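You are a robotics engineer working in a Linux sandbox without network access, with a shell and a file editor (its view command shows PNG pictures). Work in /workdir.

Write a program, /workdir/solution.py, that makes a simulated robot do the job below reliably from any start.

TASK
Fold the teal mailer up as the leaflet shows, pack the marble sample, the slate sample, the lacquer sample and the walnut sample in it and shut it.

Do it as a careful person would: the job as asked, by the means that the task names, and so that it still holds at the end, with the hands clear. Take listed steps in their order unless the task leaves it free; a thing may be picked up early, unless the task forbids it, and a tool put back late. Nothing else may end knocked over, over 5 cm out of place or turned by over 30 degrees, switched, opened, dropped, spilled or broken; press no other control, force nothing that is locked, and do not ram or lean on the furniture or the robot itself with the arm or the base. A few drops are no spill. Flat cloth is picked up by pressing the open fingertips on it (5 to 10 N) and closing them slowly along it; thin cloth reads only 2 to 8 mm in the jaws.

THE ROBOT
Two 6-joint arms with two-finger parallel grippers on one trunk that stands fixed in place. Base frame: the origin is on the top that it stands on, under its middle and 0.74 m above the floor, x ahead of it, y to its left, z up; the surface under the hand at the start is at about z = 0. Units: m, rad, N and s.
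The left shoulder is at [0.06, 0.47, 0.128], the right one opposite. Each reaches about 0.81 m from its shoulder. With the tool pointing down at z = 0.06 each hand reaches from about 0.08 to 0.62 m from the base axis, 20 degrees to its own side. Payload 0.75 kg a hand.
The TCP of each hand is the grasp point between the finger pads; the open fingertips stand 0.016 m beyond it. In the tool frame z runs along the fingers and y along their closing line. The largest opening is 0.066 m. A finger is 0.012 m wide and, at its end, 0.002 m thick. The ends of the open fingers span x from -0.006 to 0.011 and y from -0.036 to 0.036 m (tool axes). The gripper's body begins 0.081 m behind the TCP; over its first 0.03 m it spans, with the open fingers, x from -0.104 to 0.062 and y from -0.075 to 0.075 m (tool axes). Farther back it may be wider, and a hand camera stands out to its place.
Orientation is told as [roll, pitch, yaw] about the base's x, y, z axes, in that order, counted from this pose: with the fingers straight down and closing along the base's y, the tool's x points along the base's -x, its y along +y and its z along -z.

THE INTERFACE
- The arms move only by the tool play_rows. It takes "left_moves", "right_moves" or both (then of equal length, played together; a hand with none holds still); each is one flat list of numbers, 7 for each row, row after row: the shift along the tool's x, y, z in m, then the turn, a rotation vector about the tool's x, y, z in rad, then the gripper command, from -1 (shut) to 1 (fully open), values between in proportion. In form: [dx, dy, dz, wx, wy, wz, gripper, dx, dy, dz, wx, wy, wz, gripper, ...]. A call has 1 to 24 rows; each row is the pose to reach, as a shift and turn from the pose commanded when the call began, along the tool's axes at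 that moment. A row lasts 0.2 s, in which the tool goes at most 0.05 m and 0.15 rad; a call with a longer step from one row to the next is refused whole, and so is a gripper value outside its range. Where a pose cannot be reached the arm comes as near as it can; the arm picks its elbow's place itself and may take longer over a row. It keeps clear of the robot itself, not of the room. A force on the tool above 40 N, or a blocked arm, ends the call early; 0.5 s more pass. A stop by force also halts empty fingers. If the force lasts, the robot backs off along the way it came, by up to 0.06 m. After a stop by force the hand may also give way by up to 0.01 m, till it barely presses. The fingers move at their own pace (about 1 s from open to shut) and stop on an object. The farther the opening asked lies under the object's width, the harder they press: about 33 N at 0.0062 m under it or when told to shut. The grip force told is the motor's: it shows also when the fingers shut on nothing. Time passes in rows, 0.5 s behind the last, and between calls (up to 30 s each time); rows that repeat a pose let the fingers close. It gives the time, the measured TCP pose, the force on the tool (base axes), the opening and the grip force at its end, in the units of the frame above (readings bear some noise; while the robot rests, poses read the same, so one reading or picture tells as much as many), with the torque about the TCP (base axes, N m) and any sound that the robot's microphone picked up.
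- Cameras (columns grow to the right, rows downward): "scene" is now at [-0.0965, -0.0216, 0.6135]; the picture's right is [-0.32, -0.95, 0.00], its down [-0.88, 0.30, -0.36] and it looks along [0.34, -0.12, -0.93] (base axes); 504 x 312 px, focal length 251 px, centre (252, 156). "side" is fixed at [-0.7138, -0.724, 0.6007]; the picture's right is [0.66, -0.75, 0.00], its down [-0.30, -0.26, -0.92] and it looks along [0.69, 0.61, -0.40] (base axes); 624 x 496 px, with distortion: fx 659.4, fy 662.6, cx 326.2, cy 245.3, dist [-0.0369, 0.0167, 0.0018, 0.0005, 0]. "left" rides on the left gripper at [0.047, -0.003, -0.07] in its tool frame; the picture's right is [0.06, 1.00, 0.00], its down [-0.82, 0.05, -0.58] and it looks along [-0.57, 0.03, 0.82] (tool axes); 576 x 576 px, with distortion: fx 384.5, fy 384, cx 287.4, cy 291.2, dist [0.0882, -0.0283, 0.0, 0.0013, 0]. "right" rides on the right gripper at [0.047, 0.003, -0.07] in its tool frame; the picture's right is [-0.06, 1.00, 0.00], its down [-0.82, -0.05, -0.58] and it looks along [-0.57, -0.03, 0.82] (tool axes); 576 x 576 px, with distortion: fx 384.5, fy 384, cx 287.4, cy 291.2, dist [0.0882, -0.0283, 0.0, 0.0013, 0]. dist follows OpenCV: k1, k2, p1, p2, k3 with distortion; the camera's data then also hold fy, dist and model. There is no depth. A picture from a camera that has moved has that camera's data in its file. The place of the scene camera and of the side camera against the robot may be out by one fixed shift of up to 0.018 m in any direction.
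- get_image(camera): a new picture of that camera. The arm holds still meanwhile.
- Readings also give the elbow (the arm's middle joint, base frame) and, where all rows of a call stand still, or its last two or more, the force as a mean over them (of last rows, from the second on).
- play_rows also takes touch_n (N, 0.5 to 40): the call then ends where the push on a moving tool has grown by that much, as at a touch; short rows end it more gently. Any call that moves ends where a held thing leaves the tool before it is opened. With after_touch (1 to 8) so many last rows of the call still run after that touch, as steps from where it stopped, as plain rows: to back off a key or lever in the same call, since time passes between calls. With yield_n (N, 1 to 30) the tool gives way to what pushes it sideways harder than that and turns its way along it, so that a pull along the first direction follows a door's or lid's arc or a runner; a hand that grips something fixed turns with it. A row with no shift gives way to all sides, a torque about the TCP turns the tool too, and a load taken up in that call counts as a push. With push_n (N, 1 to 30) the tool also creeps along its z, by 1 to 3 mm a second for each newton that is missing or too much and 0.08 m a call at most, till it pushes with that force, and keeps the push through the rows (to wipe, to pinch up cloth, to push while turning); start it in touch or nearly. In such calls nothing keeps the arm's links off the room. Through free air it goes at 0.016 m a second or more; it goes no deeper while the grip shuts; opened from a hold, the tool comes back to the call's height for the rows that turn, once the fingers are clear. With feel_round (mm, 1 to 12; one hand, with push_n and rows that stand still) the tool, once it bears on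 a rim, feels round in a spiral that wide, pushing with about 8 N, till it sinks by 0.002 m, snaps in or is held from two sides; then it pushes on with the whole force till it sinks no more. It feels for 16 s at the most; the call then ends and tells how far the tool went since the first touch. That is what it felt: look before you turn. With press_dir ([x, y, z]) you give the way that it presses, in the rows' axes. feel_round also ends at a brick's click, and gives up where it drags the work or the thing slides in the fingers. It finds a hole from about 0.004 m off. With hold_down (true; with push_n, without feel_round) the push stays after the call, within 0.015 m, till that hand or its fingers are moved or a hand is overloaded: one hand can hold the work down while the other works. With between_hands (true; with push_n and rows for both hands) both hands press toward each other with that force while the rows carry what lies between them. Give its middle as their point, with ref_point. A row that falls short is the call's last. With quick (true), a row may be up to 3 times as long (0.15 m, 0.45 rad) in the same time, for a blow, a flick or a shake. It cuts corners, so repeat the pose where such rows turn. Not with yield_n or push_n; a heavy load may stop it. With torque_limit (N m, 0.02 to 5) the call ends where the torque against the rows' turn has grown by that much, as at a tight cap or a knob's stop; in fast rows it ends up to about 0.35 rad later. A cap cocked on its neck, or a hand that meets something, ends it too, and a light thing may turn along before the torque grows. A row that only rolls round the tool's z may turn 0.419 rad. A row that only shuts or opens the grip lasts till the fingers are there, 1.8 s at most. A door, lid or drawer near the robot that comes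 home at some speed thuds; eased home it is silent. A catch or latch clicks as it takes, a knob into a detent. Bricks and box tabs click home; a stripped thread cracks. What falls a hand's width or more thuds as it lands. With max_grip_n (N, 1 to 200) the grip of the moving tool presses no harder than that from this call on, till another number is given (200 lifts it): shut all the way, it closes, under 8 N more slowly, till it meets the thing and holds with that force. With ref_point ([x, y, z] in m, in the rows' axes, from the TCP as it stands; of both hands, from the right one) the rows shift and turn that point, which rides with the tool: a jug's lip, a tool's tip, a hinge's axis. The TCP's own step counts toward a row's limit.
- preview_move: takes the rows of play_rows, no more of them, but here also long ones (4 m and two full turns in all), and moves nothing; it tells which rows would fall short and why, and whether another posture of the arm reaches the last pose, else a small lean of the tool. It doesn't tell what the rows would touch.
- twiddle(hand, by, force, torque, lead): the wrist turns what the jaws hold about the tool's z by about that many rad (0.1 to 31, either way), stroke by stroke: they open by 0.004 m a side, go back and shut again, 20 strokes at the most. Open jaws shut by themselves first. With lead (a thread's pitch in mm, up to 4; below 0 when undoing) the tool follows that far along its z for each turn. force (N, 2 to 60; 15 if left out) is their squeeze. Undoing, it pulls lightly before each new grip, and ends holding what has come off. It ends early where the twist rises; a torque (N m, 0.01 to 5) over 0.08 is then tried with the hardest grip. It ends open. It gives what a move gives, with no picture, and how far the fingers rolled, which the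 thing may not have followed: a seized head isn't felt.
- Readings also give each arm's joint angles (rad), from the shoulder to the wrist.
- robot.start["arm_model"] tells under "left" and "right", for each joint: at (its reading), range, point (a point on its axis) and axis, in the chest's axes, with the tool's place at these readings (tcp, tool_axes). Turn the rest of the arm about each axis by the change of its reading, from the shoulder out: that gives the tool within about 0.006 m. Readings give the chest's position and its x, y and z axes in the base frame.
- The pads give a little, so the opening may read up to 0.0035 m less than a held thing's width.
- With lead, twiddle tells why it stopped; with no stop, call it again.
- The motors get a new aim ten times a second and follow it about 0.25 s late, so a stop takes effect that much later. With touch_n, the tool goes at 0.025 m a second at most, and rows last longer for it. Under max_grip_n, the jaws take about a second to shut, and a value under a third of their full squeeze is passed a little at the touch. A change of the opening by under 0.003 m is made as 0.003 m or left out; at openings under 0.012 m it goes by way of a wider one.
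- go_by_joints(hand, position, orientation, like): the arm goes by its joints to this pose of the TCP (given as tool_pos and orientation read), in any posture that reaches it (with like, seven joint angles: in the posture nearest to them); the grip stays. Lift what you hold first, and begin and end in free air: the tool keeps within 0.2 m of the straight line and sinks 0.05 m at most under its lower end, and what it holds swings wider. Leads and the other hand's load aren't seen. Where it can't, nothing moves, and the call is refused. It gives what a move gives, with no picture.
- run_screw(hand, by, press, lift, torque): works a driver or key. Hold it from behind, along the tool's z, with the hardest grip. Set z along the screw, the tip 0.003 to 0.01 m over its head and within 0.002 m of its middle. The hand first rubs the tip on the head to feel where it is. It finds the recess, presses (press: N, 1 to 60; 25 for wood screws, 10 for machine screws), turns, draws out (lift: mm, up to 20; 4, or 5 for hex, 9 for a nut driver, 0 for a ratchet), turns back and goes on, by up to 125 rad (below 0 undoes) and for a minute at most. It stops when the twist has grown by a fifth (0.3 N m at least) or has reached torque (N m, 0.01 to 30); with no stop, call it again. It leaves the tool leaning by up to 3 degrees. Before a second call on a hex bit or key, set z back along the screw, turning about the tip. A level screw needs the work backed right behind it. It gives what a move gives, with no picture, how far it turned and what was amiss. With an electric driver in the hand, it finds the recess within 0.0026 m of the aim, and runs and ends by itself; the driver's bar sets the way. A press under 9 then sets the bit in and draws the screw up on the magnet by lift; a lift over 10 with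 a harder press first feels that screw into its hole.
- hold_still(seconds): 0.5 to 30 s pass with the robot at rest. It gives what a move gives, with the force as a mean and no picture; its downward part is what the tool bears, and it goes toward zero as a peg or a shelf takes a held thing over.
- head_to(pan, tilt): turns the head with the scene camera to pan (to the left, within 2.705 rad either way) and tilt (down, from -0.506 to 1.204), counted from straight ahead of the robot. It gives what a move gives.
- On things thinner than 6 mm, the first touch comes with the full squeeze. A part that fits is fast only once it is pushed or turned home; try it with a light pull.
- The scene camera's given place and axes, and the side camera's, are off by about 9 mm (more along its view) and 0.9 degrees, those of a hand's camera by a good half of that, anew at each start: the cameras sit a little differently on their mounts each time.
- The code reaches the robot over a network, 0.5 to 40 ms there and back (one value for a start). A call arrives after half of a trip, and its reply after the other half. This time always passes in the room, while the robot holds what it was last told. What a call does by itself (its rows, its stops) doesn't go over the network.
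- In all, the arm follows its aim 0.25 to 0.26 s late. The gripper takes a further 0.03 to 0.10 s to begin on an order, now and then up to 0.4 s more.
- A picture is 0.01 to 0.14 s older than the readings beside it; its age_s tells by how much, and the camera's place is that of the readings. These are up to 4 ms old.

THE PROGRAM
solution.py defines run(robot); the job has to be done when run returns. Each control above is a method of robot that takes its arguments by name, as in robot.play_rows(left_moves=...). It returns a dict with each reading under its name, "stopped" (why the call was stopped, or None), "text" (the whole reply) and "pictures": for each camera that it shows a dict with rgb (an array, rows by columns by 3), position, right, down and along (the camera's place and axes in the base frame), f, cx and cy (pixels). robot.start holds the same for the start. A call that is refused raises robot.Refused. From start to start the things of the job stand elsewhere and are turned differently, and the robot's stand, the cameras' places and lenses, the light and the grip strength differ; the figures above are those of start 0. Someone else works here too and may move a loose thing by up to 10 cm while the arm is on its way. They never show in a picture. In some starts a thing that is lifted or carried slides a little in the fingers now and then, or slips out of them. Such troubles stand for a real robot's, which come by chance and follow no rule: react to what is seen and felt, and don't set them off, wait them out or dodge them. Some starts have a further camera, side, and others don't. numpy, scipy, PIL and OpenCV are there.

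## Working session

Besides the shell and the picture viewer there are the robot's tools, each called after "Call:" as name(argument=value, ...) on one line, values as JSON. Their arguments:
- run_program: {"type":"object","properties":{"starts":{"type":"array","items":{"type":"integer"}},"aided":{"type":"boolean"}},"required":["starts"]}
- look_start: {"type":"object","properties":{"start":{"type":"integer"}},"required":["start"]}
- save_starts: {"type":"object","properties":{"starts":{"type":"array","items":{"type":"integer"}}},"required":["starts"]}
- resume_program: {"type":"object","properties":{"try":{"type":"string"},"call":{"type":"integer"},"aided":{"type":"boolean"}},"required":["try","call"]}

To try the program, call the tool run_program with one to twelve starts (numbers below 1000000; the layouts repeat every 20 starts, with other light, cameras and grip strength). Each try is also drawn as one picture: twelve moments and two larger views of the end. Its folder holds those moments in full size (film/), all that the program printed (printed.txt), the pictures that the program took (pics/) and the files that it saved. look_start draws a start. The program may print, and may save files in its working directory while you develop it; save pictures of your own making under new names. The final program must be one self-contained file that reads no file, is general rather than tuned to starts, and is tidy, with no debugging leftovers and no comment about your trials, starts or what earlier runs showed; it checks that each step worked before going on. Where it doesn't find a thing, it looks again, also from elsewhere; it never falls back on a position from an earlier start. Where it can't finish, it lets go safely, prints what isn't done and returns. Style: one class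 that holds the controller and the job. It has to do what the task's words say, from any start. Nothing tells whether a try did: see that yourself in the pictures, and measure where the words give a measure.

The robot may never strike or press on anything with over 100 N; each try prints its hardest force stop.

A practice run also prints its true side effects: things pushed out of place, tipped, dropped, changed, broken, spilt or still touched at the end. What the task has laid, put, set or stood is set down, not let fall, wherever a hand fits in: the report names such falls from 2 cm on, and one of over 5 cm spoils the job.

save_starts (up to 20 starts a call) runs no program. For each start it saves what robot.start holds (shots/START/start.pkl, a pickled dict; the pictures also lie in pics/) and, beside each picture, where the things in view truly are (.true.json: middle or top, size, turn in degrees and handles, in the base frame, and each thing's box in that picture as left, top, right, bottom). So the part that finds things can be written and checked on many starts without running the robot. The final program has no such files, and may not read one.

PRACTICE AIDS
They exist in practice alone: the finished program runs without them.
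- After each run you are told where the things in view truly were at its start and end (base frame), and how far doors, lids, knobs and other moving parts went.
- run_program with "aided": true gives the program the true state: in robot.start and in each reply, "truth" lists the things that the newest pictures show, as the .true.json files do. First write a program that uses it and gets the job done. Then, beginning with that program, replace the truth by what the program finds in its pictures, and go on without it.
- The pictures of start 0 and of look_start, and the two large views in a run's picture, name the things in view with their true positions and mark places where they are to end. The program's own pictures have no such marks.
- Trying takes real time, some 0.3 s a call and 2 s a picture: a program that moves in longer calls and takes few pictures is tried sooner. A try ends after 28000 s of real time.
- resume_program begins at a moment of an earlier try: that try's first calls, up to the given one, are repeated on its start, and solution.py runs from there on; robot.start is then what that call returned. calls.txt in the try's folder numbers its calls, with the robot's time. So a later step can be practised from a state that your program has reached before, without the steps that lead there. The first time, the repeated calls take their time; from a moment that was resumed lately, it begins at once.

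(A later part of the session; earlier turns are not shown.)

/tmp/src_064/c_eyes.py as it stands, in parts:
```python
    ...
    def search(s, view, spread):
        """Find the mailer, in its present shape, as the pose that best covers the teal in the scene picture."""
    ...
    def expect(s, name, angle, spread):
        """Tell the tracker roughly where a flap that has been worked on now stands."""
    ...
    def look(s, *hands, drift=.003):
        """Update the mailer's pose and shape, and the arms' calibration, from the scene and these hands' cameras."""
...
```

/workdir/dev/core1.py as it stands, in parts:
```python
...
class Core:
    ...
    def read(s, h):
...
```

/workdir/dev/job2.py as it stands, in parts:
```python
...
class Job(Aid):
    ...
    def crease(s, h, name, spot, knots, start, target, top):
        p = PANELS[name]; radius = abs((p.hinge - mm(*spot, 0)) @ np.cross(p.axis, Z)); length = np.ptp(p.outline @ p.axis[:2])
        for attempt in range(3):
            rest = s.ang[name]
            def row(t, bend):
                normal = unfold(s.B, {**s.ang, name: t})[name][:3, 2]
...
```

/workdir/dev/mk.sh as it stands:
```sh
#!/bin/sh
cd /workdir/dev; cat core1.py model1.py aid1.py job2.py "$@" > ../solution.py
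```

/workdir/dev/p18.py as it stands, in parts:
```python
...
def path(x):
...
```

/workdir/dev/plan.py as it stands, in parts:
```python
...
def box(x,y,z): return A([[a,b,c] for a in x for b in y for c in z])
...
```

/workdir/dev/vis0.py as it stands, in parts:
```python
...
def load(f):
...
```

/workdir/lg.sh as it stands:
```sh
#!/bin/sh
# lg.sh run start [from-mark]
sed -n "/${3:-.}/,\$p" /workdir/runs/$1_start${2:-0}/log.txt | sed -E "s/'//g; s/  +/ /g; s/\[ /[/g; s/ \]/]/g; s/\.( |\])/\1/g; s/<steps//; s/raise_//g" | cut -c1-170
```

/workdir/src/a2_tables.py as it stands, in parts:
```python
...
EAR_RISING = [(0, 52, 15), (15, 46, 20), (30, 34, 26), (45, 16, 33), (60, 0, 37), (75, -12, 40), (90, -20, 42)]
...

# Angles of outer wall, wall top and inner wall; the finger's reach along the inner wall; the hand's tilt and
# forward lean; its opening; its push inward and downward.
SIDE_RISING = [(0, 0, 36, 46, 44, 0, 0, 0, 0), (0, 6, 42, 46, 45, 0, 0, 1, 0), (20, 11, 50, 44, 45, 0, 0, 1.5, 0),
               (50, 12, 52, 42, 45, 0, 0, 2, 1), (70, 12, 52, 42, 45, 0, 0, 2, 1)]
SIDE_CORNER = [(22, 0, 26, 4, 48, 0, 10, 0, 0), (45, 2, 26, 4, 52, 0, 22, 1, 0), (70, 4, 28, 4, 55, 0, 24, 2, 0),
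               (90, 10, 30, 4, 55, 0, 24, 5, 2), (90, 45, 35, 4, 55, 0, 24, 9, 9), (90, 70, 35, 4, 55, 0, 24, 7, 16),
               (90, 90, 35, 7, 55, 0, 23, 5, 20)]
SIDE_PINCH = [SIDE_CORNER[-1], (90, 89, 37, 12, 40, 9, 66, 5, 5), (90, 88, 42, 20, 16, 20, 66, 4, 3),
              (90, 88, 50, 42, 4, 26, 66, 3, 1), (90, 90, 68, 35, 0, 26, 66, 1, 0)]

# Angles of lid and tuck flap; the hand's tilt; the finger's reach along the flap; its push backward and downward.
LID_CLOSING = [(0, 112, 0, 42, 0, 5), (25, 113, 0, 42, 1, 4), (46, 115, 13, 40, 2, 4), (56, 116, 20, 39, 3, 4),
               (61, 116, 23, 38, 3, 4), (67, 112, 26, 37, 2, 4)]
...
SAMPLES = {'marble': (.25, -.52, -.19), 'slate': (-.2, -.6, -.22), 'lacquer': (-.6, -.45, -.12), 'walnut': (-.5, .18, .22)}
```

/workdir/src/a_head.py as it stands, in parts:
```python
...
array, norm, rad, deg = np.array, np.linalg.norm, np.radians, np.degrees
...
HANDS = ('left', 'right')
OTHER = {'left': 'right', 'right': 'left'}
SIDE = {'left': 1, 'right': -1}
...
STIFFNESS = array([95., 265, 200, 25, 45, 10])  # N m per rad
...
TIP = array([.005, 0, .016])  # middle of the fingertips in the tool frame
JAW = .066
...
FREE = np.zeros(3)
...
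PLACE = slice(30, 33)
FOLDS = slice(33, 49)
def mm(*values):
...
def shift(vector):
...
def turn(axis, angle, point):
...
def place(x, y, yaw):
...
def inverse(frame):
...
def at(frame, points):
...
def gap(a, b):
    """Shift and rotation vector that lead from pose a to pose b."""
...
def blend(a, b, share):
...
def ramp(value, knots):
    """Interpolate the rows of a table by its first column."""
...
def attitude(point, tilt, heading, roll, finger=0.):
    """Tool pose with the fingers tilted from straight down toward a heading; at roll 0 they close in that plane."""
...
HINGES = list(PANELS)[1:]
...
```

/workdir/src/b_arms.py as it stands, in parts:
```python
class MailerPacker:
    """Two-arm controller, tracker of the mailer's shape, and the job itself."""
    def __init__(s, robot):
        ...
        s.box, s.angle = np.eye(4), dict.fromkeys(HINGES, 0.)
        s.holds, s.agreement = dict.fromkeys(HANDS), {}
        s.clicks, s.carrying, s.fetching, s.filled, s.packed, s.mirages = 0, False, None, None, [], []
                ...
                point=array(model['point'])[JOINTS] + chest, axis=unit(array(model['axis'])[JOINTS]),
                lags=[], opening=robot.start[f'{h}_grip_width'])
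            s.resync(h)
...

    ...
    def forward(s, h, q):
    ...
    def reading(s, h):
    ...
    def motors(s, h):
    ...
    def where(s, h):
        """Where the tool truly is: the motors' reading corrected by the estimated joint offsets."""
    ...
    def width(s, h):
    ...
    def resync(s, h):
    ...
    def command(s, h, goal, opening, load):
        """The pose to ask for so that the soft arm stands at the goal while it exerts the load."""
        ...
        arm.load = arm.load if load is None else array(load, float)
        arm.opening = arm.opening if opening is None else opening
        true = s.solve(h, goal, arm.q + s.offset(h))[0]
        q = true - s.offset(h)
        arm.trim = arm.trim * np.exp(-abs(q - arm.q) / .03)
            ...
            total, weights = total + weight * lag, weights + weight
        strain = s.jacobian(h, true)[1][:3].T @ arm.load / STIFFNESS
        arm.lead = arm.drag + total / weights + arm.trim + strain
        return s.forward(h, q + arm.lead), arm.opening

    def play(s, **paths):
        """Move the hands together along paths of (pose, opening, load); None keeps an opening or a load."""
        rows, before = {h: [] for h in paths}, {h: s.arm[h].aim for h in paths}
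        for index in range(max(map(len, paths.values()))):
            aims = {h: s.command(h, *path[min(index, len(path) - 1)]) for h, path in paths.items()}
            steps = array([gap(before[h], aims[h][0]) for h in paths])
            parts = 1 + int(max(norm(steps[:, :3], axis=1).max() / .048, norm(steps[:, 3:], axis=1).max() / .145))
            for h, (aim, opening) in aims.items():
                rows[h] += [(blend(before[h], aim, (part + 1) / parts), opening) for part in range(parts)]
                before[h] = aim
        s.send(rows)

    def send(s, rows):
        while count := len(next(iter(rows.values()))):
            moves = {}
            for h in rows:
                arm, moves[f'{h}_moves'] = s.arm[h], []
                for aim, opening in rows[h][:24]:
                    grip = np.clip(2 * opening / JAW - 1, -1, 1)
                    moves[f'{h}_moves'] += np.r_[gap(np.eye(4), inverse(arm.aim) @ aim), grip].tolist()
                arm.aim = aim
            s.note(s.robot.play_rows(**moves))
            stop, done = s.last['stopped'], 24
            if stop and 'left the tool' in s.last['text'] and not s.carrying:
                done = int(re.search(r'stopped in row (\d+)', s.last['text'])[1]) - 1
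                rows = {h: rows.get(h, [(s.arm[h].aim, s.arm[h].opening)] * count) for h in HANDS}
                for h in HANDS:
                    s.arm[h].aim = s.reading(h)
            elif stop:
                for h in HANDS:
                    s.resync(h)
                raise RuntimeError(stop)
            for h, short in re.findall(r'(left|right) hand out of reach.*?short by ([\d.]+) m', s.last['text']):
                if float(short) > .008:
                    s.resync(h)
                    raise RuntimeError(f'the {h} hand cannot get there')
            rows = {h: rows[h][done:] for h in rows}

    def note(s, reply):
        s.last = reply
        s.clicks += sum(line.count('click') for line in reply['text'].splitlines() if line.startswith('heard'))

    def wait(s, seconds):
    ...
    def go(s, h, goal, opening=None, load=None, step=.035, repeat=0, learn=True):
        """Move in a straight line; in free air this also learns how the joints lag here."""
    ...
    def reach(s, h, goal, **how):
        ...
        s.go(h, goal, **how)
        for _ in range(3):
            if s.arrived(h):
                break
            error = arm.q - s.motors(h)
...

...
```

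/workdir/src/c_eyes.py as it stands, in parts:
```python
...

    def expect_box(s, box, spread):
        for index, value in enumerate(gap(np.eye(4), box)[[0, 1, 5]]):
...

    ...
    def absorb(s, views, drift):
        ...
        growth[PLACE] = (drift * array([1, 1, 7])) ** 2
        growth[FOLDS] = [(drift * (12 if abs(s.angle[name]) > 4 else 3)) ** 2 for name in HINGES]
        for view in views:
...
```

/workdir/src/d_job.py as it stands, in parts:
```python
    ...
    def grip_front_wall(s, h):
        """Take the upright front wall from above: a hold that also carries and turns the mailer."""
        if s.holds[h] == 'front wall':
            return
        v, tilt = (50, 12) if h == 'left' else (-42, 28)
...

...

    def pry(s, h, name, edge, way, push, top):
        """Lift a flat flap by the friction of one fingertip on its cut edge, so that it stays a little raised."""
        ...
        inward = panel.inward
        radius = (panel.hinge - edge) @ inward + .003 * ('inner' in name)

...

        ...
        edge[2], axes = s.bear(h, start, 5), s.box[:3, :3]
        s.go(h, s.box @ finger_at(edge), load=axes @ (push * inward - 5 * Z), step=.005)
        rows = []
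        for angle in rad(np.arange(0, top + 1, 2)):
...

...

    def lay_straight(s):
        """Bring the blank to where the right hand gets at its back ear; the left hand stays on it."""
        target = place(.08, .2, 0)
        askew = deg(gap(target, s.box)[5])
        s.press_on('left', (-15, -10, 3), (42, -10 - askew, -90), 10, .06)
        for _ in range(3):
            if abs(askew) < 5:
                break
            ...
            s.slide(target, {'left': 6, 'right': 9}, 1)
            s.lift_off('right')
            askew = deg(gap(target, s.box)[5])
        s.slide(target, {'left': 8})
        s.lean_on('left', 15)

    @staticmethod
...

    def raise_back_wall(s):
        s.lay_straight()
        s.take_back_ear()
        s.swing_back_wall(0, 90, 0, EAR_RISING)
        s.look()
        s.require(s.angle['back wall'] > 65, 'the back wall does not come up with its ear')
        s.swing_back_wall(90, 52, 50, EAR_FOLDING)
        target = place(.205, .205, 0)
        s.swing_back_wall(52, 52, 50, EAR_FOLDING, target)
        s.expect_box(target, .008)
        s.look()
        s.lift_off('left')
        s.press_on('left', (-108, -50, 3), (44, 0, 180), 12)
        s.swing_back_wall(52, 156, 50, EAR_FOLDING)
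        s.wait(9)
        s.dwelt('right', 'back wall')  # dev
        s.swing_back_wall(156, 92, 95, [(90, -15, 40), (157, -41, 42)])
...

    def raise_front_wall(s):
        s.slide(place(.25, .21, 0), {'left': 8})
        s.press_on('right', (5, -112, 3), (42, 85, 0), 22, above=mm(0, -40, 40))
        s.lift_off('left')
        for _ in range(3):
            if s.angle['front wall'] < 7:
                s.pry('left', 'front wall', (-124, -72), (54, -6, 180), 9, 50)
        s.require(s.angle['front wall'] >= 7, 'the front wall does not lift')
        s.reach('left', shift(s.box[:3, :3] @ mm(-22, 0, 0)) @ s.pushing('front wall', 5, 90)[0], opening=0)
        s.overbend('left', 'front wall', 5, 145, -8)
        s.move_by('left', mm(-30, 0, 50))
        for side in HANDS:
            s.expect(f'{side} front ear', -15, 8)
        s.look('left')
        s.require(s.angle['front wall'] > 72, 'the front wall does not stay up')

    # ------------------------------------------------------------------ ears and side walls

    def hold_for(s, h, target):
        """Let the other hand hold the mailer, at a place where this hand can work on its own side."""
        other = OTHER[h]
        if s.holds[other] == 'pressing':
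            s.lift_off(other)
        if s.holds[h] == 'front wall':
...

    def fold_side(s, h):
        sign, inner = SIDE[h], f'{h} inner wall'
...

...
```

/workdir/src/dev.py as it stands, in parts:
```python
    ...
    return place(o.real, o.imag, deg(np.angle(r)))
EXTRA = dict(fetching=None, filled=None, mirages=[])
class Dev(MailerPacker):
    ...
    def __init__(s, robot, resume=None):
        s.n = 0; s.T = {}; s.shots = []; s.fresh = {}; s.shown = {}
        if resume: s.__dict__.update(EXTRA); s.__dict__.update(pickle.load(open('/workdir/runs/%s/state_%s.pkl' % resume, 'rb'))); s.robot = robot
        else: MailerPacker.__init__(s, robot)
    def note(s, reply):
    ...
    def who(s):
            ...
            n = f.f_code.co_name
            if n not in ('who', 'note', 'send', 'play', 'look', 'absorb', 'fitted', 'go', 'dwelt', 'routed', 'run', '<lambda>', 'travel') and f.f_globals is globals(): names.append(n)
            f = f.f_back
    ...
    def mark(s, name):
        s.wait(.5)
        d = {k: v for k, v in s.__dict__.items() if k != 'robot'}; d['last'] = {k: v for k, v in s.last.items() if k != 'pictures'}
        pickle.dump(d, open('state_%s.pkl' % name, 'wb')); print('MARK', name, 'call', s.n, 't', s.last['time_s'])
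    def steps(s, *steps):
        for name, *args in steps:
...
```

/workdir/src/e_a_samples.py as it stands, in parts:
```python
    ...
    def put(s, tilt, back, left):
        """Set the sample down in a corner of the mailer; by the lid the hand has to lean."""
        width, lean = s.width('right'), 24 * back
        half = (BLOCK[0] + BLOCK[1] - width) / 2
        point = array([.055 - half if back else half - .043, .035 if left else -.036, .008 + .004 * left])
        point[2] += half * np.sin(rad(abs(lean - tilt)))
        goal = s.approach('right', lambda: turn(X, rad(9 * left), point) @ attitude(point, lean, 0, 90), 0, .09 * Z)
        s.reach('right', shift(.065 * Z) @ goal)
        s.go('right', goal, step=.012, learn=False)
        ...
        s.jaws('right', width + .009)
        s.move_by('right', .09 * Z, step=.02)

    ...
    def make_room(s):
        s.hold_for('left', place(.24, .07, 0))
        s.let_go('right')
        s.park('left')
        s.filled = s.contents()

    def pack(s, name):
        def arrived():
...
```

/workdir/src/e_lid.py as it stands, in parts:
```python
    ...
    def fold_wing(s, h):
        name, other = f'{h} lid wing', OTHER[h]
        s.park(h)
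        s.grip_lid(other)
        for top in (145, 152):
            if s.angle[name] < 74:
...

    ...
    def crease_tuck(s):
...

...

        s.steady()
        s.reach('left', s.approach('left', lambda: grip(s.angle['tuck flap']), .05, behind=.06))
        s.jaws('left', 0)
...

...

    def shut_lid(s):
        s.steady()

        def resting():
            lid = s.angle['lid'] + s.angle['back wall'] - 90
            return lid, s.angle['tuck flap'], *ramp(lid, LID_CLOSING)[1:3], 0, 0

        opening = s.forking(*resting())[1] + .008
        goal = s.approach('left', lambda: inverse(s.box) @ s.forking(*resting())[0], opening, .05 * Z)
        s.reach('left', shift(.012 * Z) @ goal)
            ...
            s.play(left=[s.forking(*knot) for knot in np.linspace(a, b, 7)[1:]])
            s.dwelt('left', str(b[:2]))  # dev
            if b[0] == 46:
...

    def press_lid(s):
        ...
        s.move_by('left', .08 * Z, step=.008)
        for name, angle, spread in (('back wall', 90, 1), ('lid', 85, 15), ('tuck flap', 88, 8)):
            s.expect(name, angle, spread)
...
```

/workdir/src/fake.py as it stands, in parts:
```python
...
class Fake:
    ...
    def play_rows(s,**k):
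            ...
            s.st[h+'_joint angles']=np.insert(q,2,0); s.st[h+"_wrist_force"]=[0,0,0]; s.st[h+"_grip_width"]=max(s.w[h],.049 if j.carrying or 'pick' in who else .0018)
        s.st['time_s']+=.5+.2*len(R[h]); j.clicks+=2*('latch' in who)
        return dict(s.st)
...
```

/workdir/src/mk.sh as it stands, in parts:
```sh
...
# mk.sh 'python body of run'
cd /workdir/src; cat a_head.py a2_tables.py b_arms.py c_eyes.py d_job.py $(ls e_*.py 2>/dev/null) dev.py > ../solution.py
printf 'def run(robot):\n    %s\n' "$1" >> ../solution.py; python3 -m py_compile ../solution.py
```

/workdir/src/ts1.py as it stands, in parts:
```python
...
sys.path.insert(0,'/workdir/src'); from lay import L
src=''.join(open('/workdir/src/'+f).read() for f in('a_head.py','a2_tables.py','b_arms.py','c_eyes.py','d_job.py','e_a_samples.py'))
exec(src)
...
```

```bash
cd /workdir/src; python3 - <<'E'
def sub(f,a,b):
    t=open(f).read(); assert t.count(a)==1,(f,a,t.count(a)); open(f,'w').write(t.replace(a,b))
def between(f,a,b,new):
    t=open(f).read(); i=t.index(a); j=t.index(b,i) if b else len(t); open(f,'w').write(t[:i]+new+t[j:])
between('b_arms.py',"    def play(s, **paths):","    def note(s, reply):",'''    def play(s, **paths):
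        """Move the hands together along paths of (pose, opening, load); None keeps an opening or a load."""
        for _ in range(4):
            rows, before = [], {h: s.arm[h].aim for h in paths}
            for index in range(max(map(len, paths.values()))):
                aims = {h: s.command(h, *path[min(index, len(path) - 1)]) for h, path in paths.items()}
                steps = array([gap(before[h], aims[h]) for h in paths])
                parts = 1 + int(max(norm(steps[:, :3], axis=1).max() / .048, norm(steps[:, 3:], axis=1).max() / .145))
                rows += [(index, {h: (blend(before[h], aims[h], (part + 1) / parts), s.arm[h].opening) for h in paths})
                         for part in range(parts)]
                before = aims
            while rows and not s.send([row for _, row in rows[:24]]):
                rows = rows[24:]
            if not rows:
                return
            index = rows[s.after_stop() - 1][0]
            paths = {h: paths.get(h, [(s.arm[h].goal, None, None)]) for h in HANDS}
            paths = {h: path[min(index, len(path) - 1):] for h, path in paths.items()}
        raise RuntimeError('the arm is held up again and again')

    def send(s, rows):
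        """Play rows of aims and openings in one call; tells why it stopped early, if it did."""
        moves = {}
        for h in rows[0]:
            arm, moves[f'{h}_moves'] = s.arm[h], []
            for aim, opening in (row[h] for row in rows):
                grip = np.clip(2 * opening / JAW - 1, -1, 1)
                moves[f'{h}_moves'] += np.r_[gap(np.eye(4), inverse(arm.aim) @ aim), grip].tolist()
            arm.aim = aim
        s.note(s.robot.play_rows(**moves))
        for h, short in re.findall(r'(left|right) hand out of reach.*?short by ([\\d.]+) m', s.last['text']):
            s.require(float(short) <= .008, f'the {h} hand cannot get there')
        return s.last['stopped']

    def after_stop(s):
        """Get ready to go on after a harmless stop, more gently if it was for force; tells the row it came in."""
        found = re.search(r'row (\\d+) \\((left|right) hand\\): (the force|the held thing)', s.last['text'])
        s.require(found, s.last['stopped'])
        arm = s.arm[found[2]]
        if found[3] == 'the force':
            s.require(arm.load.any(), f'the {found[2]} hand has run into something')
            arm.effort *= .6
        elif s.carrying:
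            s.carrying = False
            raise RuntimeError('the sample has slipped out of the fingers')
        for h in HANDS:
            s.arm[h].aim, s.arm[h].q = s.reading(h), s.motors(h)
        return int(found[1])

''')
sub('b_arms.py',"return s.forward(h, q + arm.lead), arm.opening","return s.forward(h, q + arm.lead)")
sub('b_arms.py',"""        arm.opening = arm.opening if opening is None else opening
""","""        arm.opening = arm.opening if opening is None else opening
        arm.effort = arm.effort if arm.load.any() else 1.
""")
sub('b_arms.py',"@ arm.load / STIFFNESS","@ arm.load * arm.effort / STIFFNESS")
sub('b_arms.py',"lags=[], opening=","lags=[], effort=1., opening=")
sub('b_arms.py',"s.holds, s.agreement = dict.fromkeys(HANDS), {}","s.holds, s.agreement, s.locked = dict.fromkeys(HANDS), {}, set()")
sub('c_eyes.py',"growth[FOLDS] = [(drift * (12 if abs(s.angle[name]) > 4 else 3)) ** 2 for name in HINGES]",
 "growth[FOLDS] = [(drift * (12 if abs(s.angle[name]) > 4 else 3)) ** 2 * (name not in s.locked) for name in HINGES]")
sub('c_eyes.py',"    def expect_box(s, box, spread):",'''    def lock(s, name, angle):
        """Tell the tracker that a flap can move no more."""
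        s.expect(name, angle, 1)
        s.locked.add(name)

    def expect_box(s, box, spread):''')
sub('d_job.py',"""        s.go(h, s.box @ finger_at(edge), load=axes @ (push * inward - 5 * Z), step=.005)
        rows = []""","""        for depth in mm(-5, -3, -1, 1, 3)[:3 + attempt]:
            s.go(h, s.box @ finger_at(edge + depth * inward), load=axes @ (push * inward - 5 * Z), step=.005)
            s.dwelt(h, 'slid')  # dev
            if norm(s.last[f'{h}_wrist_force']) > 27:
                break
        edge, rows = edge + depth * inward, []""")
sub('d_job.py',"def pry(s, h, name, edge, way, push, top):","def pry(s, h, name, edge, way, push, top, attempt):")
sub('d_job.py',"""        for _ in range(3):
            if s.angle['right back ear'] < 12:
                s.pry('right', 'right back ear', (92, -152), (49, 112, 0), 5, 52)""","""        for attempt in range(3):
            if s.angle['right back ear'] < 12:
                s.pry('right', 'right back ear', (92, -151), (49, 112, 0), 5, 52, attempt)""")
sub('d_job.py',"""        for _ in range(3):
            if s.angle['front wall'] < 7:
                s.pry('left', 'front wall', (-124, -72), (54, -6, 180), 9, 50)""","""        for attempt in range(3):
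            if s.angle['front wall'] < 7:
                s.pry('left', 'front wall', (-123, -72), (54, -6, 180), 9, 50, attempt)""")
sub('d_job.py',"s.lean_on('left', 15)\n","s.lean_on('left', 13)\n")
between('d_job.py',"    def fold_side(s, h):",None,'''    def start_side(s, h):
        """Get under the flat side wall and crease it upward, so that it stays half raised."""
        sign, inner = SIDE[h], f'{h} inner wall'
        if s.angle[inner] < 12:
            s.hold_for(h, place(.255, .212, 0) if h == 'right' else place(.25, .09, -10))
            for attempt in range(3):
                if s.angle[inner] < 12:
                    s.pry(h, inner, (-22, sign * 226), (49, -90 * sign, 90 + 90 * sign), 5, 64, attempt)
            s.require(s.angle[inner] >= 12, f'the {inner} does not lift')
            s.move_by(h, mm(-20, sign * 10, 0))
        s.hold_for(h, ROLLING_PLACE[h])
        if s.angle['back wall'] < 81:
            s.straighten_back_wall(h)
        under = s.approach(h, lambda: attitude(mm(-20, sign * 212, 8), 45, -90 * sign, 90 + 90 * sign), 0,
                           mm(0, sign * 25, 35))
        s.reach(h, shift(s.box[:3, :3] @ mm(0, sign * 25, 0)) @ under)
        s.go(h, under, step=.008)
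        s.roll(h, SIDE_RISING)
        s.wait(3)
        s.go(h, s.rolling(h, 15, 0, 26, 42, 45, 0, 0, 0, 0)[0], load=FREE, step=.02)
        s.expect_side(h, (36, 0, 26), 8)
        s.look(h)
        s.require(s.angle[f'{h} outer wall'] > 20, f'the {h} wall does not come up')

    def roll_side(s, h):
        """Push the side wall upright and its top over the ears."""
        first, opening, _ = s.rolling(h, *SIDE_CORNER[0])
        outside = shift(s.box[:3, :3] @ mm(0, SIDE[h] * 10, 0)) @ first
        if norm(gap(s.arm[h].goal, outside)[3:]) > .3:
            s.travel(h, outside, opening)
        s.go(h, outside, opening)
        s.reach(h, first)
        s.roll(h, SIDE_CORNER)
        s.wait(8)
        s.expect_side(h, (90, 90, 36), 5)
        s.look()

    def pinch_side(s, h, clicks):
        """Pinch the inner wall against the outer one, rocking so that its tabs clear the floor and drop into it."""
        s.roll(h, SIDE_PINCH)
        upright = s.rolling(h, 90, 90, 90, 32, 0, 26, 66, 0, 0)[0]

        def rocked(angle, rise):
            return shift(Z * rise / 1000) @ turn(s.box[:3, 0], -SIDE[h] * rad(angle), at(upright, TIP)) @ upright

        for _ in range(3):
            s.play(**{h: [(rocked(angle, angle / 5), 0, Z * angle / 5) for angle in (0, 0, 2, 4, 6, 8, 10, 12, 14, 14)]})
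            s.dwelt(h, 'pinched')  # dev
            if s.width(h) < .0135:
                s.play(**{h: [(rocked(angle, 0), 0, FREE) for angle in (10, 6, 2, 2)]})
                s.dwelt(h, 'level')  # dev
                if s.clicks < clicks:
                    # A light grip that slides down drags the inner wall with it.
                    s.play(**{h: [(rocked(0, -down), .0065, -Z * down) for down in (0, 0, 2, 4, 6, 8, 10, 10)]})
                    s.dwelt(h, 'dragged')  # dev
                if s.clicks >= clicks:
                    break
            s.go(h, s.arm[h].goal, s.width(h) + .006, FREE, repeat=1)
            s.go(h, upright)
        s.go(h, upright, .04, FREE, repeat=2)
        s.draw_back(h, .06)

    def fold_side(s, h):
        outer, clicks = f'{h} outer wall', s.clicks + 2
        if s.angle[outer] < 20:
            s.start_side(h)
        s.hold_for(h, ROLLING_PLACE[h])
        if s.angle[outer] < 80:
            s.roll_side(h)
            s.pinch_side(h, clicks)
        for u in (-20, -5, -35):
            if s.clicks < clicks:
                s.expect_side(h, (72, 70, 80), 18)
                s.look(h)
                s.require(s.angle[outer] > 80, f'the {h} wall springs open again')
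                s.expect_side(h, (90, 78, 101), 2)
                s.press_on(h, (u, SIDE[h] * 95, 65), (18, -90 * SIDE[h], 90 * SIDE[h]), 15)
                s.lift_off(h)
        s.require(s.clicks >= clicks, f'the tabs of the {h} wall have not clicked')
        for name, angle in (('outer wall', 90), ('wall top', 82), ('inner wall', 98), ('back ear', 90), ('front ear', 90)):
            s.lock(f'{h} {name}', angle)
        s.look(h)
''')
sub('a2_tables.py',"# Angles of outer wall, wall top","ROLLING_PLACE = {'left': place(.25, .09, -10), 'right': place(.27, .19, 0)}\n\n# Angles of outer wall, wall top")
sub('e_a_samples.py',"attitude(point, lean, 0, 90), 0, .09 * Z)","attitude(point, lean, 0, 90), 0, above)")
sub('e_a_samples.py',"        width, lean = s.width('right'), 24 * back\n","        width, lean, above = s.width('right'), 24 * back, mm(-20 * back, 0, 90)\n")
sub('e_a_samples.py',"s.reach('right', shift(.065 * Z) @ goal)","s.reach('right', shift(.7 * s.box[:3, :3] @ above) @ goal)")
sub('e_a_samples.py',"s.move_by('right', .09 * Z, step=.02)","s.move_by('right', above, step=.02)")
sub('e_lid.py',"s.dwelt('left', str(b[:2]))","s.dwelt('left', '%.0f %.0f' % b[:2])")
sub('dev.py',"EXTRA = dict(","EXTRA = dict(locked=set(), ")
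sub('dev.py',"s.robot = robot\n        else","s.robot = robot; [setattr(a, 'effort', 1.) for a in s.arm.values() if not hasattr(a, 'effort')]\n        else")
sub('fake.py',"'latch' in who","'pinch_side' in who")
E
./mk.sh "s=Dev(robot,('065_start4','fold_ears_right')); s.VERBOSE=True; s.steps(('fold_side','right'))"; OMP_NUM_THREADS=1 python3 fake.py 4 | tail
```

```text
  route approach<pry right cost 0.0 ends 34 32
  route approach<straighten_back_wall right cost 0.0 ends 29 18
  route approach<start_side right cost 0.0 ends 29 -15
time 514
```

Call:
resume_program(try="065_start4", call=272, aided=true)

```text
start 4: the program ran to its end; ended at 543 s after 134 calls; force stops 0; side effects: mailer front is still touched; picture: runs/066_start4/film.png
truly, at the start (base frame, m): teal mailer middle [0.047, 0.176, 0.002], turned -113.0 degrees; marble sample middle [0.229, -0.119, 0.014], turned 174.0 degrees; teal mailer inside top [0.051, 0.175, 0.003], turned -113.0 degrees; slate sample middle [0.137, -0.2, 0.014], turned 174.0 degrees; lacquer sample middle [0.151, -0.108, 0.014], turned 168.0 degrees; walnut sample middle [0.214, -0.212, 0.014], turned 168.0 degrees; mailer leaflet middle [0.471, 0.101, 0.133], turned -85.0 degrees; teal mailer tuck flap middle [0.299, 0.072, 0.002], turned to -0.0 degrees (shut 90.0, open 0.0); teal mailer lid middle [0.218, 0.105, 0.002], turned to -0.0 degrees (shut 90.0, open 0.0); teal mailer left lid wing middle [0.261, 0.207, 0.002], turned to 0.0 degrees (shut 90.0, open 0.0); teal mailer right lid wing middle [0.176, 0.003, 0.002], turned to 0.0 degrees (shut 90.0, open 0.0); teal mailer back wall middle [0.133, 0.141, 0.002], turned to -0.0 degrees (shut 90.0, open 0.0); sample board middle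 [0.183, -0.16, 0.005], turned 171.0 degrees; teal mailer left back ear middle [0.179, 0.254, 0.002], turned to 0.0 degrees (shut 90.0, open 0.0); teal mailer right back ear middle [0.085, 0.028, 0.002], turned to 0.0 degrees (shut 90.0, open 0.0); blue pyjama top middle [0.274, -0.4, 0.029], its own corners (two of the hem, then the upper outer ends) [[0.322, -0.42, 0.002], [0.256, -0.414, 0.001], [0.188, -0.42, 0.001], [0.339, -0.362, 0.001]], the middle of its top edge [0.219, -0.385, 0.022], 20% lying open
truly, at the end (base frame, m): teal mailer middle [0.277, 0.197, 0.002], turned -89.0 degrees; marble sample middle [0.231, -0.114, 0.014], turned 178.0 degrees; teal mailer inside top [0.281, 0.197, 0.003], turned -89.0 degrees; slate sample middle [0.137, -0.2, 0.014], turned 174.0 degrees; lacquer sample middle [0.151, -0.108, 0.014], turned 168.0 degrees; walnut sample middle [0.214, -0.212, 0.014], turned 168.0 degrees; teal mailer right wall top middle [0.278, 0.102, 0.065], turned to 80.6 degrees (shut 90.0, open 0.0); teal mailer front wall middle [0.215, 0.196, 0.033], turned to 89.0 degrees (shut 90.0, open 0.0); teal mailer left front ear middle [0.206, 0.317, 0.032], turned to -15.0 degrees (shut 90.0, open 0.0); teal mailer right front ear middle [0.244, 0.101, 0.032], turned to 89.5 degrees (shut 90.0, open 0.0); teal mailer right inner wall middle [0.278, 0.106, 0.035], turned to 98.7 degrees (shut 90.0, open 0.0); teal mailer right outer wall middle [0.279, 0.098, 0.033], turned to 89.6 degrees (shut 90.0, open 0.0); teal mailer left outer wall middle [0.275, 0.327, 0.002], turned to 0.4 degrees (shut 90.0, open 0.0); teal mailer right back ear middle [0.314, 0.102, 0.033], turned to 89.5 degrees (shut 90.0, open 0.0); teal mailer right lid wing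 middle [0.344, 0.087, 0.125], turned to 1.4 degrees (shut 90.0, open 0.0); teal mailer left wall top middle [0.275, 0.362, 0.002], turned to -0.0 degrees (shut 90.0, open 0.0)
truly, parts that move: teal mailer tuck flap turns from 90 (shut) to 0 (open) degrees: -0 at the start, -0.7 to 0.2 on the way, -0.7 at the end; teal mailer lid turns from 90 (shut) to 0 (open) degrees: -0 at the start, -4.7 to 2.2 on the way, 1.5 at the end; teal mailer left lid wing turns from 90 (shut) to 0 (open) degrees: 0 at the start, 0 to 0.2 on the way, 0.2 at the end; teal mailer right lid wing turns from 90 (shut) to 0 (open) degrees: 0 at the start, 0 to 4.2 on the way, 1.4 at the end; teal mailer back wall turns from 90 (shut) to 0 (open) degrees: -0 at the start, -0 to 148.3 on the way, 87.8 at the end; teal mailer left back ear turns from 90 (shut) to 0 (open) degrees: 0 at the start, -13.2 to 0 on the way, -13 at the end; teal mailer right back ear turns from 90 (shut) to 0 (open) degrees: 0 at the start, -32.2 to 157.5 on the way, 89.5 at the end; teal mailer right outer wall turns from 90 (shut) to 0 (open) degrees: 0 at the start, -0.1 to 90.6 on the way, 89.6 at the end
```

```bash
cd /workdir; ./lg.sh 066 4 | grep -v route | sed -E 's/box \[.*//' | cut -c1-160 | sed -n '3,8p;22,60p'
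```

```text
 bear bear<pry z -0.0 r tip [-23.3 -219.1 25.3] err [0.1 -0.3 -0.3] F 6 w 63.9
 at 288 slid r tip [-19.8 -210.6 26.2] err [2.1 -1.9 0.6] F 24 w 66.0 {} 
 at 291 slid r tip [-19.6 -210.3 26.1] err [2.3 -3.6 0.4] F 30 w 66.0 {} 
L 296 pry<start_side [255 212 0] e [-5.4 -1.7 -0.1] s70 r87 riwa 24(-1) rfe 89(-8) 
L 300 carry<hold_for [270 190 -1] e [-4.5 -0.4 0.1] s80 rfe 89(-7) 
L 307 approach<straighten_back_wall [270 190 0] e [-4.9 -0.7 0.2] s80 r63 
L 366 roll_side<fold_side [272 196 1] e [-3.7 -0.5 0.1] s77 rwat 99(-9) rfe 90(-7) rbe 90(-7) 
 !! 367 roll<pinch_side stopped in row 6 (right hand): the held thing left the tool
 !! 368 roll<pinch_side stopped in row 1 (right hand): the held thing left the tool
 at 371 (90, 89, 37) r tip [-22.6 -90.4 46.5] err [-5.3 0.3 -4.1] F 3 w 26.1 {rwat: 90.2, riwa: 42.0} 
 at 374 (90, 88, 42) r tip [-19.6 -86.6 44.6] err [-6.7 1.2 -4.8] F 9 w 26.4 {rwat: 92.7} 
 at 377 (90, 88, 50) r tip [-15.5 -78.8 35.6] err [-5 2.4 2.4] F 20 w 39.4 {rwat: 90.3} 
 !! 378 roll<pinch_side stopped in row 6 (right hand): the held thing left the tool
 at 381 (90, 90, 68) r tip [-13.9 -85.6 33.9] err [-4.2 3 1.4] F 11 w 24.3 {rwat: 98.4, riwa: 55.4} 
 at 384 pinched r tip [-14.8 -92.2 37.1] err [-5.2 2.9 1.7] F 12 w 12.7 {rwat: 67.2, riwa: 108.2} 
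 at 387 level r tip [-15.6 -93.5 35.2] err [-5.9 1.5 2.7] F 16 w 9.9 {} 
 at 390 dragged r tip [-14.3 -92.9 28.2] err [-4.7 2.2 5.7] F 19 w 10.6 {} 
 at 395 pinched r tip [-13 -93 37.8] err [-3.5 2.1 2.4] F 12 w 12.7 {rwat: 57.4, riwa: 117.0} 
 at 398 level r tip [-14.8 -95.4 35.4] err [-5.1 -0.2 3] F 18 w 8.7 {rwat: 77.1, riwa: 103.2} 
 !! 399 pinch_side<fold_side heard: click, click
 at 401 dragged r tip [-13.5 -95.2 25.3] err [-3.7 -0.1 2.8] F 16 w 9.2 {riwa: 99.8, rwat: 80.6} 
L 405 fold_side [273 196 1] e [-4.2 -1.3 0] s72 r77 
MARK fold_side_right call 406 t 542.7
```

```bash
cd /workdir/src; python3 -c "import black" ; python3 -c "import yapf"; python3 -c "import autopep8"; python3 -c "import pyflakes"; python3 - <<'E'
def sub(f,a,b):
    t=open(f).read(); assert t.count(a)==1,(f,a,t.count(a)); open(f,'w').write(t.replace(a,b))
def between(f,a,b,new):
    t=open(f).read(); i=t.index(a); j=t.index(b,i) if b else len(t); open(f,'w').write(t[:i]+new+t[j:])
sub('b_arms.py',"        for _ in range(4):\n            rows, before","        for _ in range(6):\n            rows, before")
sub('b_arms.py',"s.require(arm.load.any(), f'the","s.require(arm.load.any() and arm.effort > .3, f'the")
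sub('d_job.py',"mm(-5, -3, -1, 1, 3)[:3 + attempt]","mm(-7, -5, -3, -1, 1, 3)[:4 + attempt]")
sub('d_job.py',"radius = (panel.hinge - edge) @ inward + .003 * ('inner' in name)","radius = (panel.hinge - edge) @ inward")
sub('d_job.py',"(-22, sign * 226)","(-22, sign * 228)")
between('d_job.py',"    def pinch_side(s, h, clicks):",None,'''    def pinch_side(s, h):
        """Pinch the inner wall against the outer one, rocking so that its tabs clear the floor and drop into it."""
        upright = s.rolling(h, *SIDE_UPRIGHT)[0]

        def rocked(angle, rise):
            return shift(Z * rise / 1000) @ turn(s.box[:3, 0], -SIDE[h] * rad(angle), at(upright, TIP)) @ upright

        for _ in range(4):
            s.play(**{h: [(rocked(angle, angle / 5), 0, Z * angle / 5) for angle in (0, 0, 2, 5, 8, 11, 14, 16, 16)]})
            s.dwelt(h, 'pinched')  # dev
            if s.width(h) < .0145:
                s.play(**{h: [(rocked(angle, 0), 0, FREE) for angle in (11, 6, 2, 2)]})
                s.dwelt(h, 'level')  # dev
            if s.clicks < 2 and s.width(h) < .0094:
                # A light grip that slides down drags the inner wall with it.
                s.play(**{h: [(rocked(0, -down), .0065, -Z * down) for down in (0, 0, 2, 4, 6, 8, 10, 10)]})
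                s.dwelt(h, 'dragged')  # dev
            if s.clicks >= 2:
                break
            s.go(h, s.arm[h].goal, s.width(h) + .006, FREE, repeat=1)
            s.go(h, upright)
        s.go(h, upright, .04, FREE, repeat=2)
        s.draw_back(h, .06)

    def fold_side(s, h):
        outer = f'{h} outer wall'
        if s.angle[outer] < 20:
            s.start_side(h)
        if s.clicks < 2:
            s.hold_for(h, ROLLING_PLACE[h])
            if s.angle[outer] < 80:
                s.roll_side(h)
                s.roll(h, SIDE_PINCH)
            else:
                s.reach(h, s.approach(h, lambda: inverse(s.box) @ s.rolling(h, *SIDE_UPRIGHT)[0], .04, behind=.06))
            s.pinch_side(h)
        if s.clicks < 2:
            s.expect_side(h, (72, 70, 80), 18)
            s.look(h)
            s.require(s.angle[outer] > 80, f'the {h} wall springs open again')
            s.expect_side(h, (90, 78, 101), 2)
            s.press_on(h, (-20, SIDE[h] * 95, 65), (18, -90 * SIDE[h], 90 * SIDE[h]), 18)
            s.lift_off(h)
        s.require(s.clicks >= 2, f'the tabs of the {h} wall have not clicked')
        for name, angle in (('outer wall', 90), ('wall top', 82), ('inner wall', 98), ('back ear', 90), ('front ear', 90)):
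            s.lock(f'{h} {name}', angle)
        s.look(h)
        s.clicks = 0
''')
sub('a2_tables.py',"\n# Angles of lid and tuck","SIDE_UPRIGHT = (90, 90, 90, 32, 0, 26, 66, 0, 0)\n\n# Angles of lid and tuck")
sub('d_job.py',"""    def raise_back_wall(s):
        s.lay_straight()
        s.take_back_ear()
        s.swing_back_wall(0, 90, 0, EAR_RISING)
""","""    def raise_back_wall(s):
        rest = s.angle['back wall']
        if rest > 78:
            return
        if rest < 25:
            s.lay_straight()
            s.take_back_ear()
        else:
            def ear():
                return s.ear_grip(s.angle['back wall'], s.angle['right back ear'], ramp(rest, EAR_RISING)[1])

            s.press_floor()
            s.reach('right', s.approach('right', ear, .04, behind=.05))
            s.jaws('right', 0)
        s.swing_back_wall(rest, 90, rest, EAR_RISING)
""")
sub('d_job.py',"""    def lay_straight(s):
""","""    def press_floor(s):
        s.press_on('left', (-15, -10, 3), (42, -10 - deg(s.state[PLACE][2]), -90), 10, .06)

    def lay_straight(s):
""")
sub('d_job.py',"""        askew = deg(gap(target, s.box)[5])
        s.press_on('left', (-15, -10, 3), (42, -10 - askew, -90), 10, .06)
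        for _ in range(3):
            if abs(askew) < 5:""","""        s.press_floor()
        for _ in range(3):
            askew = deg(s.state[PLACE][2])
            if abs(askew) < 5:""")
sub('d_job.py',"""            s.lift_off('right')
            askew = deg(gap(target, s.box)[5])
""","""            s.lift_off('right')
""")
between('d_job.py',"    def raise_front_wall(s):","        for side in HANDS:\n            s.expect(f'{side} front ear'",'''    def raise_front_wall(s):
        name, target = 'front wall', place(.25, .21, 0)
        if s.angle[name] > 76:
            return
        if s.angle[name] < 45 and norm(gap(s.box, target)[:2]) > .02:
            if s.holds['left'] != 'pressing':
                s.press_floor()
            s.slide(target, {'left': 8})
        s.press_on('right', (5, -112, 3), (42, 85, 0), 22, above=mm(0, -40, 40))
        if s.holds['left'] == 'pressing':
            s.lift_off('left')
        for attempt in range(3):
            if s.angle[name] < 7:
                s.pry('left', name, (-123, -72), (54, -6, 180), 9, 50, attempt)
        s.require(s.angle[name] >= 7, 'the front wall does not lift')
        start = max(5, s.angle[name] - 20)
        before = shift(s.box[:3, :3] @ mm(-22, 0, 0)) @ s.pushing(name, start, 90)[0]
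        if norm(gap(s.arm['left'].goal, before)[:3]) > .12:
            s.travel('left', shift(.03 * Z) @ before)
        s.reach('left', before, opening=0)
        s.overbend('left', name, start, 145, -8)
        s.move_by('left', mm(-30, 0, 50))
''')
sub('d_job.py',"""        if s.holds[h] == 'front wall':
            s.let_go(h, .04, .07)""","""        if s.holds[h] == 'front wall':
            s.let_go(h, .04, .07)""")
sub('e_lid.py',"""        name, other = f'{h} lid wing', OTHER[h]
""","""        name, other = f'{h} lid wing', OTHER[h]
        if s.angle[name] >= 74:
            return
""")
sub('e_lid.py',"""        s.steady()
        s.reach('left', s.approach('left', lambda: grip""","""        if s.angle['tuck flap'] > 45:
            return
        s.steady()
        s.reach('left', s.approach('left', lambda: grip""")
sub('e_lid.py',"""    def shut_lid(s):
        s.steady()

        def resting():
            lid = s.angle['lid'] + s.angle['back wall'] - 90
            return lid, s.angle['tuck flap'], *ramp(lid, LID_CLOSING)[1:3], 0, 0

""","""    def shut_lid(s):
        def resting():
            lid = s.angle['lid'] + s.angle['back wall'] - 90
            return lid, s.angle['tuck flap'], *ramp(lid, LID_CLOSING)[1:3], 0, 0

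        if s.angle['lid'] > 84:
            return
        s.steady()
""")
sub('e_a_samples.py',"""        s.let_go('right')
        s.park('left')
""","""        s.let_go('right')
        s.park('left')
        for name in ('front wall', 'back wall'):
            s.lock(name, 90)
""")
sub('e_lid.py',"(('back wall', 90, 1), ('lid', 85, 15), ('tuck flap', 88, 8))","(('lid', 80, 18), ('tuck flap', 85, 12))")
sub('dev.py',"    def steps(s, *steps):","""    def attempt(s, words, step, *rest):
        ok = MailerPacker.attempt(s, words, step, *rest); s.mark(re.sub(r'\\W+', '_', words)); return ok
    def steps(s, *steps):""")
sub('dev.py',"'run', '<lambda>',","'run', 'attempt', 'do_job', '<lambda>',")
E
cat > e_run.py <<'E'

    # ------------------------------------------------------------------ the job

    def withdraw(s):
        """Set down or let go of whatever the hands have, and draw them back from it."""
        for h in HANDS:
            s.resync(h)
        if s.carrying:
            s.carrying = False
            s.go('right', shift((.012 - at(s.where('right'), TIP)[2]) * Z) @ s.where('right'), step=.01, learn=False)
        for h in sorted(HANDS, key=lambda hand: s.holds[hand] is not None):
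            s.holds[h] = None
            if at(s.where(h), TIP)[2] < .19 or norm(gap(s.where(h), s.box)[:2]) < .15:
                s.let_go(h, min(JAW, s.width(h) + .02), .06)

    def regroup(s, hinges):
        """After a mishap, get clear and see afresh how the flaps that were worked on stand."""
        s.withdraw()
        for name in set(hinges) - s.locked:
            s.expect(name, (s.angle[name] + 45) / 2, 30)
        s.look(*HANDS, drift=.008)
        for h in HANDS:
            s.park(h)
        s.look()

    def attempt(s, words, step, arguments=(), hinges=()):
        for count in range(4):
            try:
                if count:
                    s.regroup(hinges)
                step(*arguments)
                return True
            except (RuntimeError, s.robot.Refused) as trouble:
                print(f'Trying to {words}: {trouble}.')
        return False

    def finish(s):
        s.withdraw()
        for h in HANDS:
            s.park(h)

    def steps(s):
        """What is to be done: its words, the method, its arguments, and the hinges that it moves."""
        yield 'find the mailer', s.find_mailer
        for h in HANDS:
            yield f'calibrate the {h} arm', s.calibrate, [h]
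        yield 'raise the back wall', s.raise_back_wall, [], ['back wall', 'right back ear']
        yield 'raise the front wall', s.raise_front_wall, [], ['front wall']
        for h in ('right', 'left'):
            yield f'fold in the {h} ears', s.fold_ears, [h], [f'{h} back ear', f'{h} front ear']
            yield f'fold the {h} wall', s.fold_side, [h], [f'{h} outer wall', f'{h} wall top', f'{h} inner wall']
        yield 'bring the mailer to the samples', s.make_room
        for name in SAMPLES:
            yield f'pack the {name} sample', s.pack, [name]
        for h in HANDS:
            yield f'fold in the {h} lid wing', s.fold_wing, [h], [f'{h} lid wing']
        yield 'crease the tuck flap', s.crease_tuck, [], ['tuck flap']
        yield 'shut the lid', s.shut_lid, [], ['lid', 'tuck flap']

    def do_job(s):
        waiting = list(s.steps())
        while waiting and s.attempt(*waiting[0]):
            waiting.pop(0)
        s.attempt('take the hands away', s.finish)
        print('Not done: ' + '; '.join(step[0] for step in waiting) + '.' if waiting else 'The mailer is packed and shut.')
E
python3 - <<'E'
t=open('/workdir/src/dev.py').read()
a=t.index("    def steps(s, *steps):")
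t=t[:a]+'''    def go_on(s, first='', last=None):
        steps = list(s.steps()); i = [first in w[0] for w in steps].index(True); j = [last in w[0] for w in steps].index(True) + 1 if last else 99
        s.steps = lambda: steps[i:j]
        if last: s.finish = lambda: 0
        try: s.do_job()
        except Exception: print('CRASH', traceback.format_exc())
'''
t=t.replace("if k != 'robot'}","if k not in ('robot', 'steps', 'finish')}")
open('/workdir/src/dev.py','w').write(t)
E
sed -i "s/'do_job', /'do_job', 'go_on', /" dev.py
./mk.sh "Dev(robot).go_on()"; OMP_NUM_THREADS=1 python3 fake.py 7 | tail; sed -i 's/s; s\/<steps/XX/' ../lg.sh
```

```text
  route park<arrived right cost 1.0 ends 23 111
Trying to shut the lid: the lid does not stay shut.
Not done: shut the lid.
time 1053Traceback (most recent call last):
  File "<string>", line 1, in <module>
    import black
ModuleNotFoundError: No module named 'black'
Traceback (most recent call last):
  File "<string>", line 1, in <module>
    import yapf
ModuleNotFoundError: No module named 'yapf'
Traceback (most recent call last):
  File "<string>", line 1, in <module>
    import autopep8
ModuleNotFoundError: No module named 'autopep8'
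Traceback (most recent call last):
  File "<string>", line 1, in <module>
    import pyflakes
ModuleNotFoundError: No module named 'pyflakes'
```

```bash
cd /workdir; ls; wc -l src/*.py; cat src/mk.sh; cat lg.sh; nproc; free -g
```

```text
__pycache__
dev
lg.sh
pics
runs
shots
solution.py
src
start0
   42 src/a2_tables.py
  269 src/a_head.py
  295 src/b_arms.py
  198 src/c_eyes.py
  459 src/d_job.py
   85 src/dev.py
   11 src/draw.py
  152 src/e_a_samples.py
  113 src/e_lid.py
   65 src/e_run.py
   66 src/fake.py
   12 src/lay.py
   41 src/rp.py
   27 src/ts1.py
   20 src/tv1.py
   18 src/tv2.py
 1873 total
#!/bin/sh
# mk.sh 'python body of run'
cd /workdir/src; cat a_head.py a2_tables.py b_arms.py c_eyes.py d_job.py $(ls e_*.py 2>/dev/null) dev.py > ../solution.py
printf 'def run(robot):\n    %s\n' "$1" >> ../solution.py; python3 -m py_compile ../solution.py
#!/bin/sh
# lg.sh run start [from-mark]
sed -n "/${3:-.}/,\$p" /workdir/runs/$1_start${2:-0}/log.txt | sed -E "s/'//g; s/  +/ /g; s/\[ /[/g; s/ \]/]/g; s/\.( |\])/\1/g; s/<steps//; s/raise_//g" | cut -c1-170
2
               total        used        free      shared  buff/cache   available
Mem:               3           0           3           0           0           3
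Swap:              0           0           0
```

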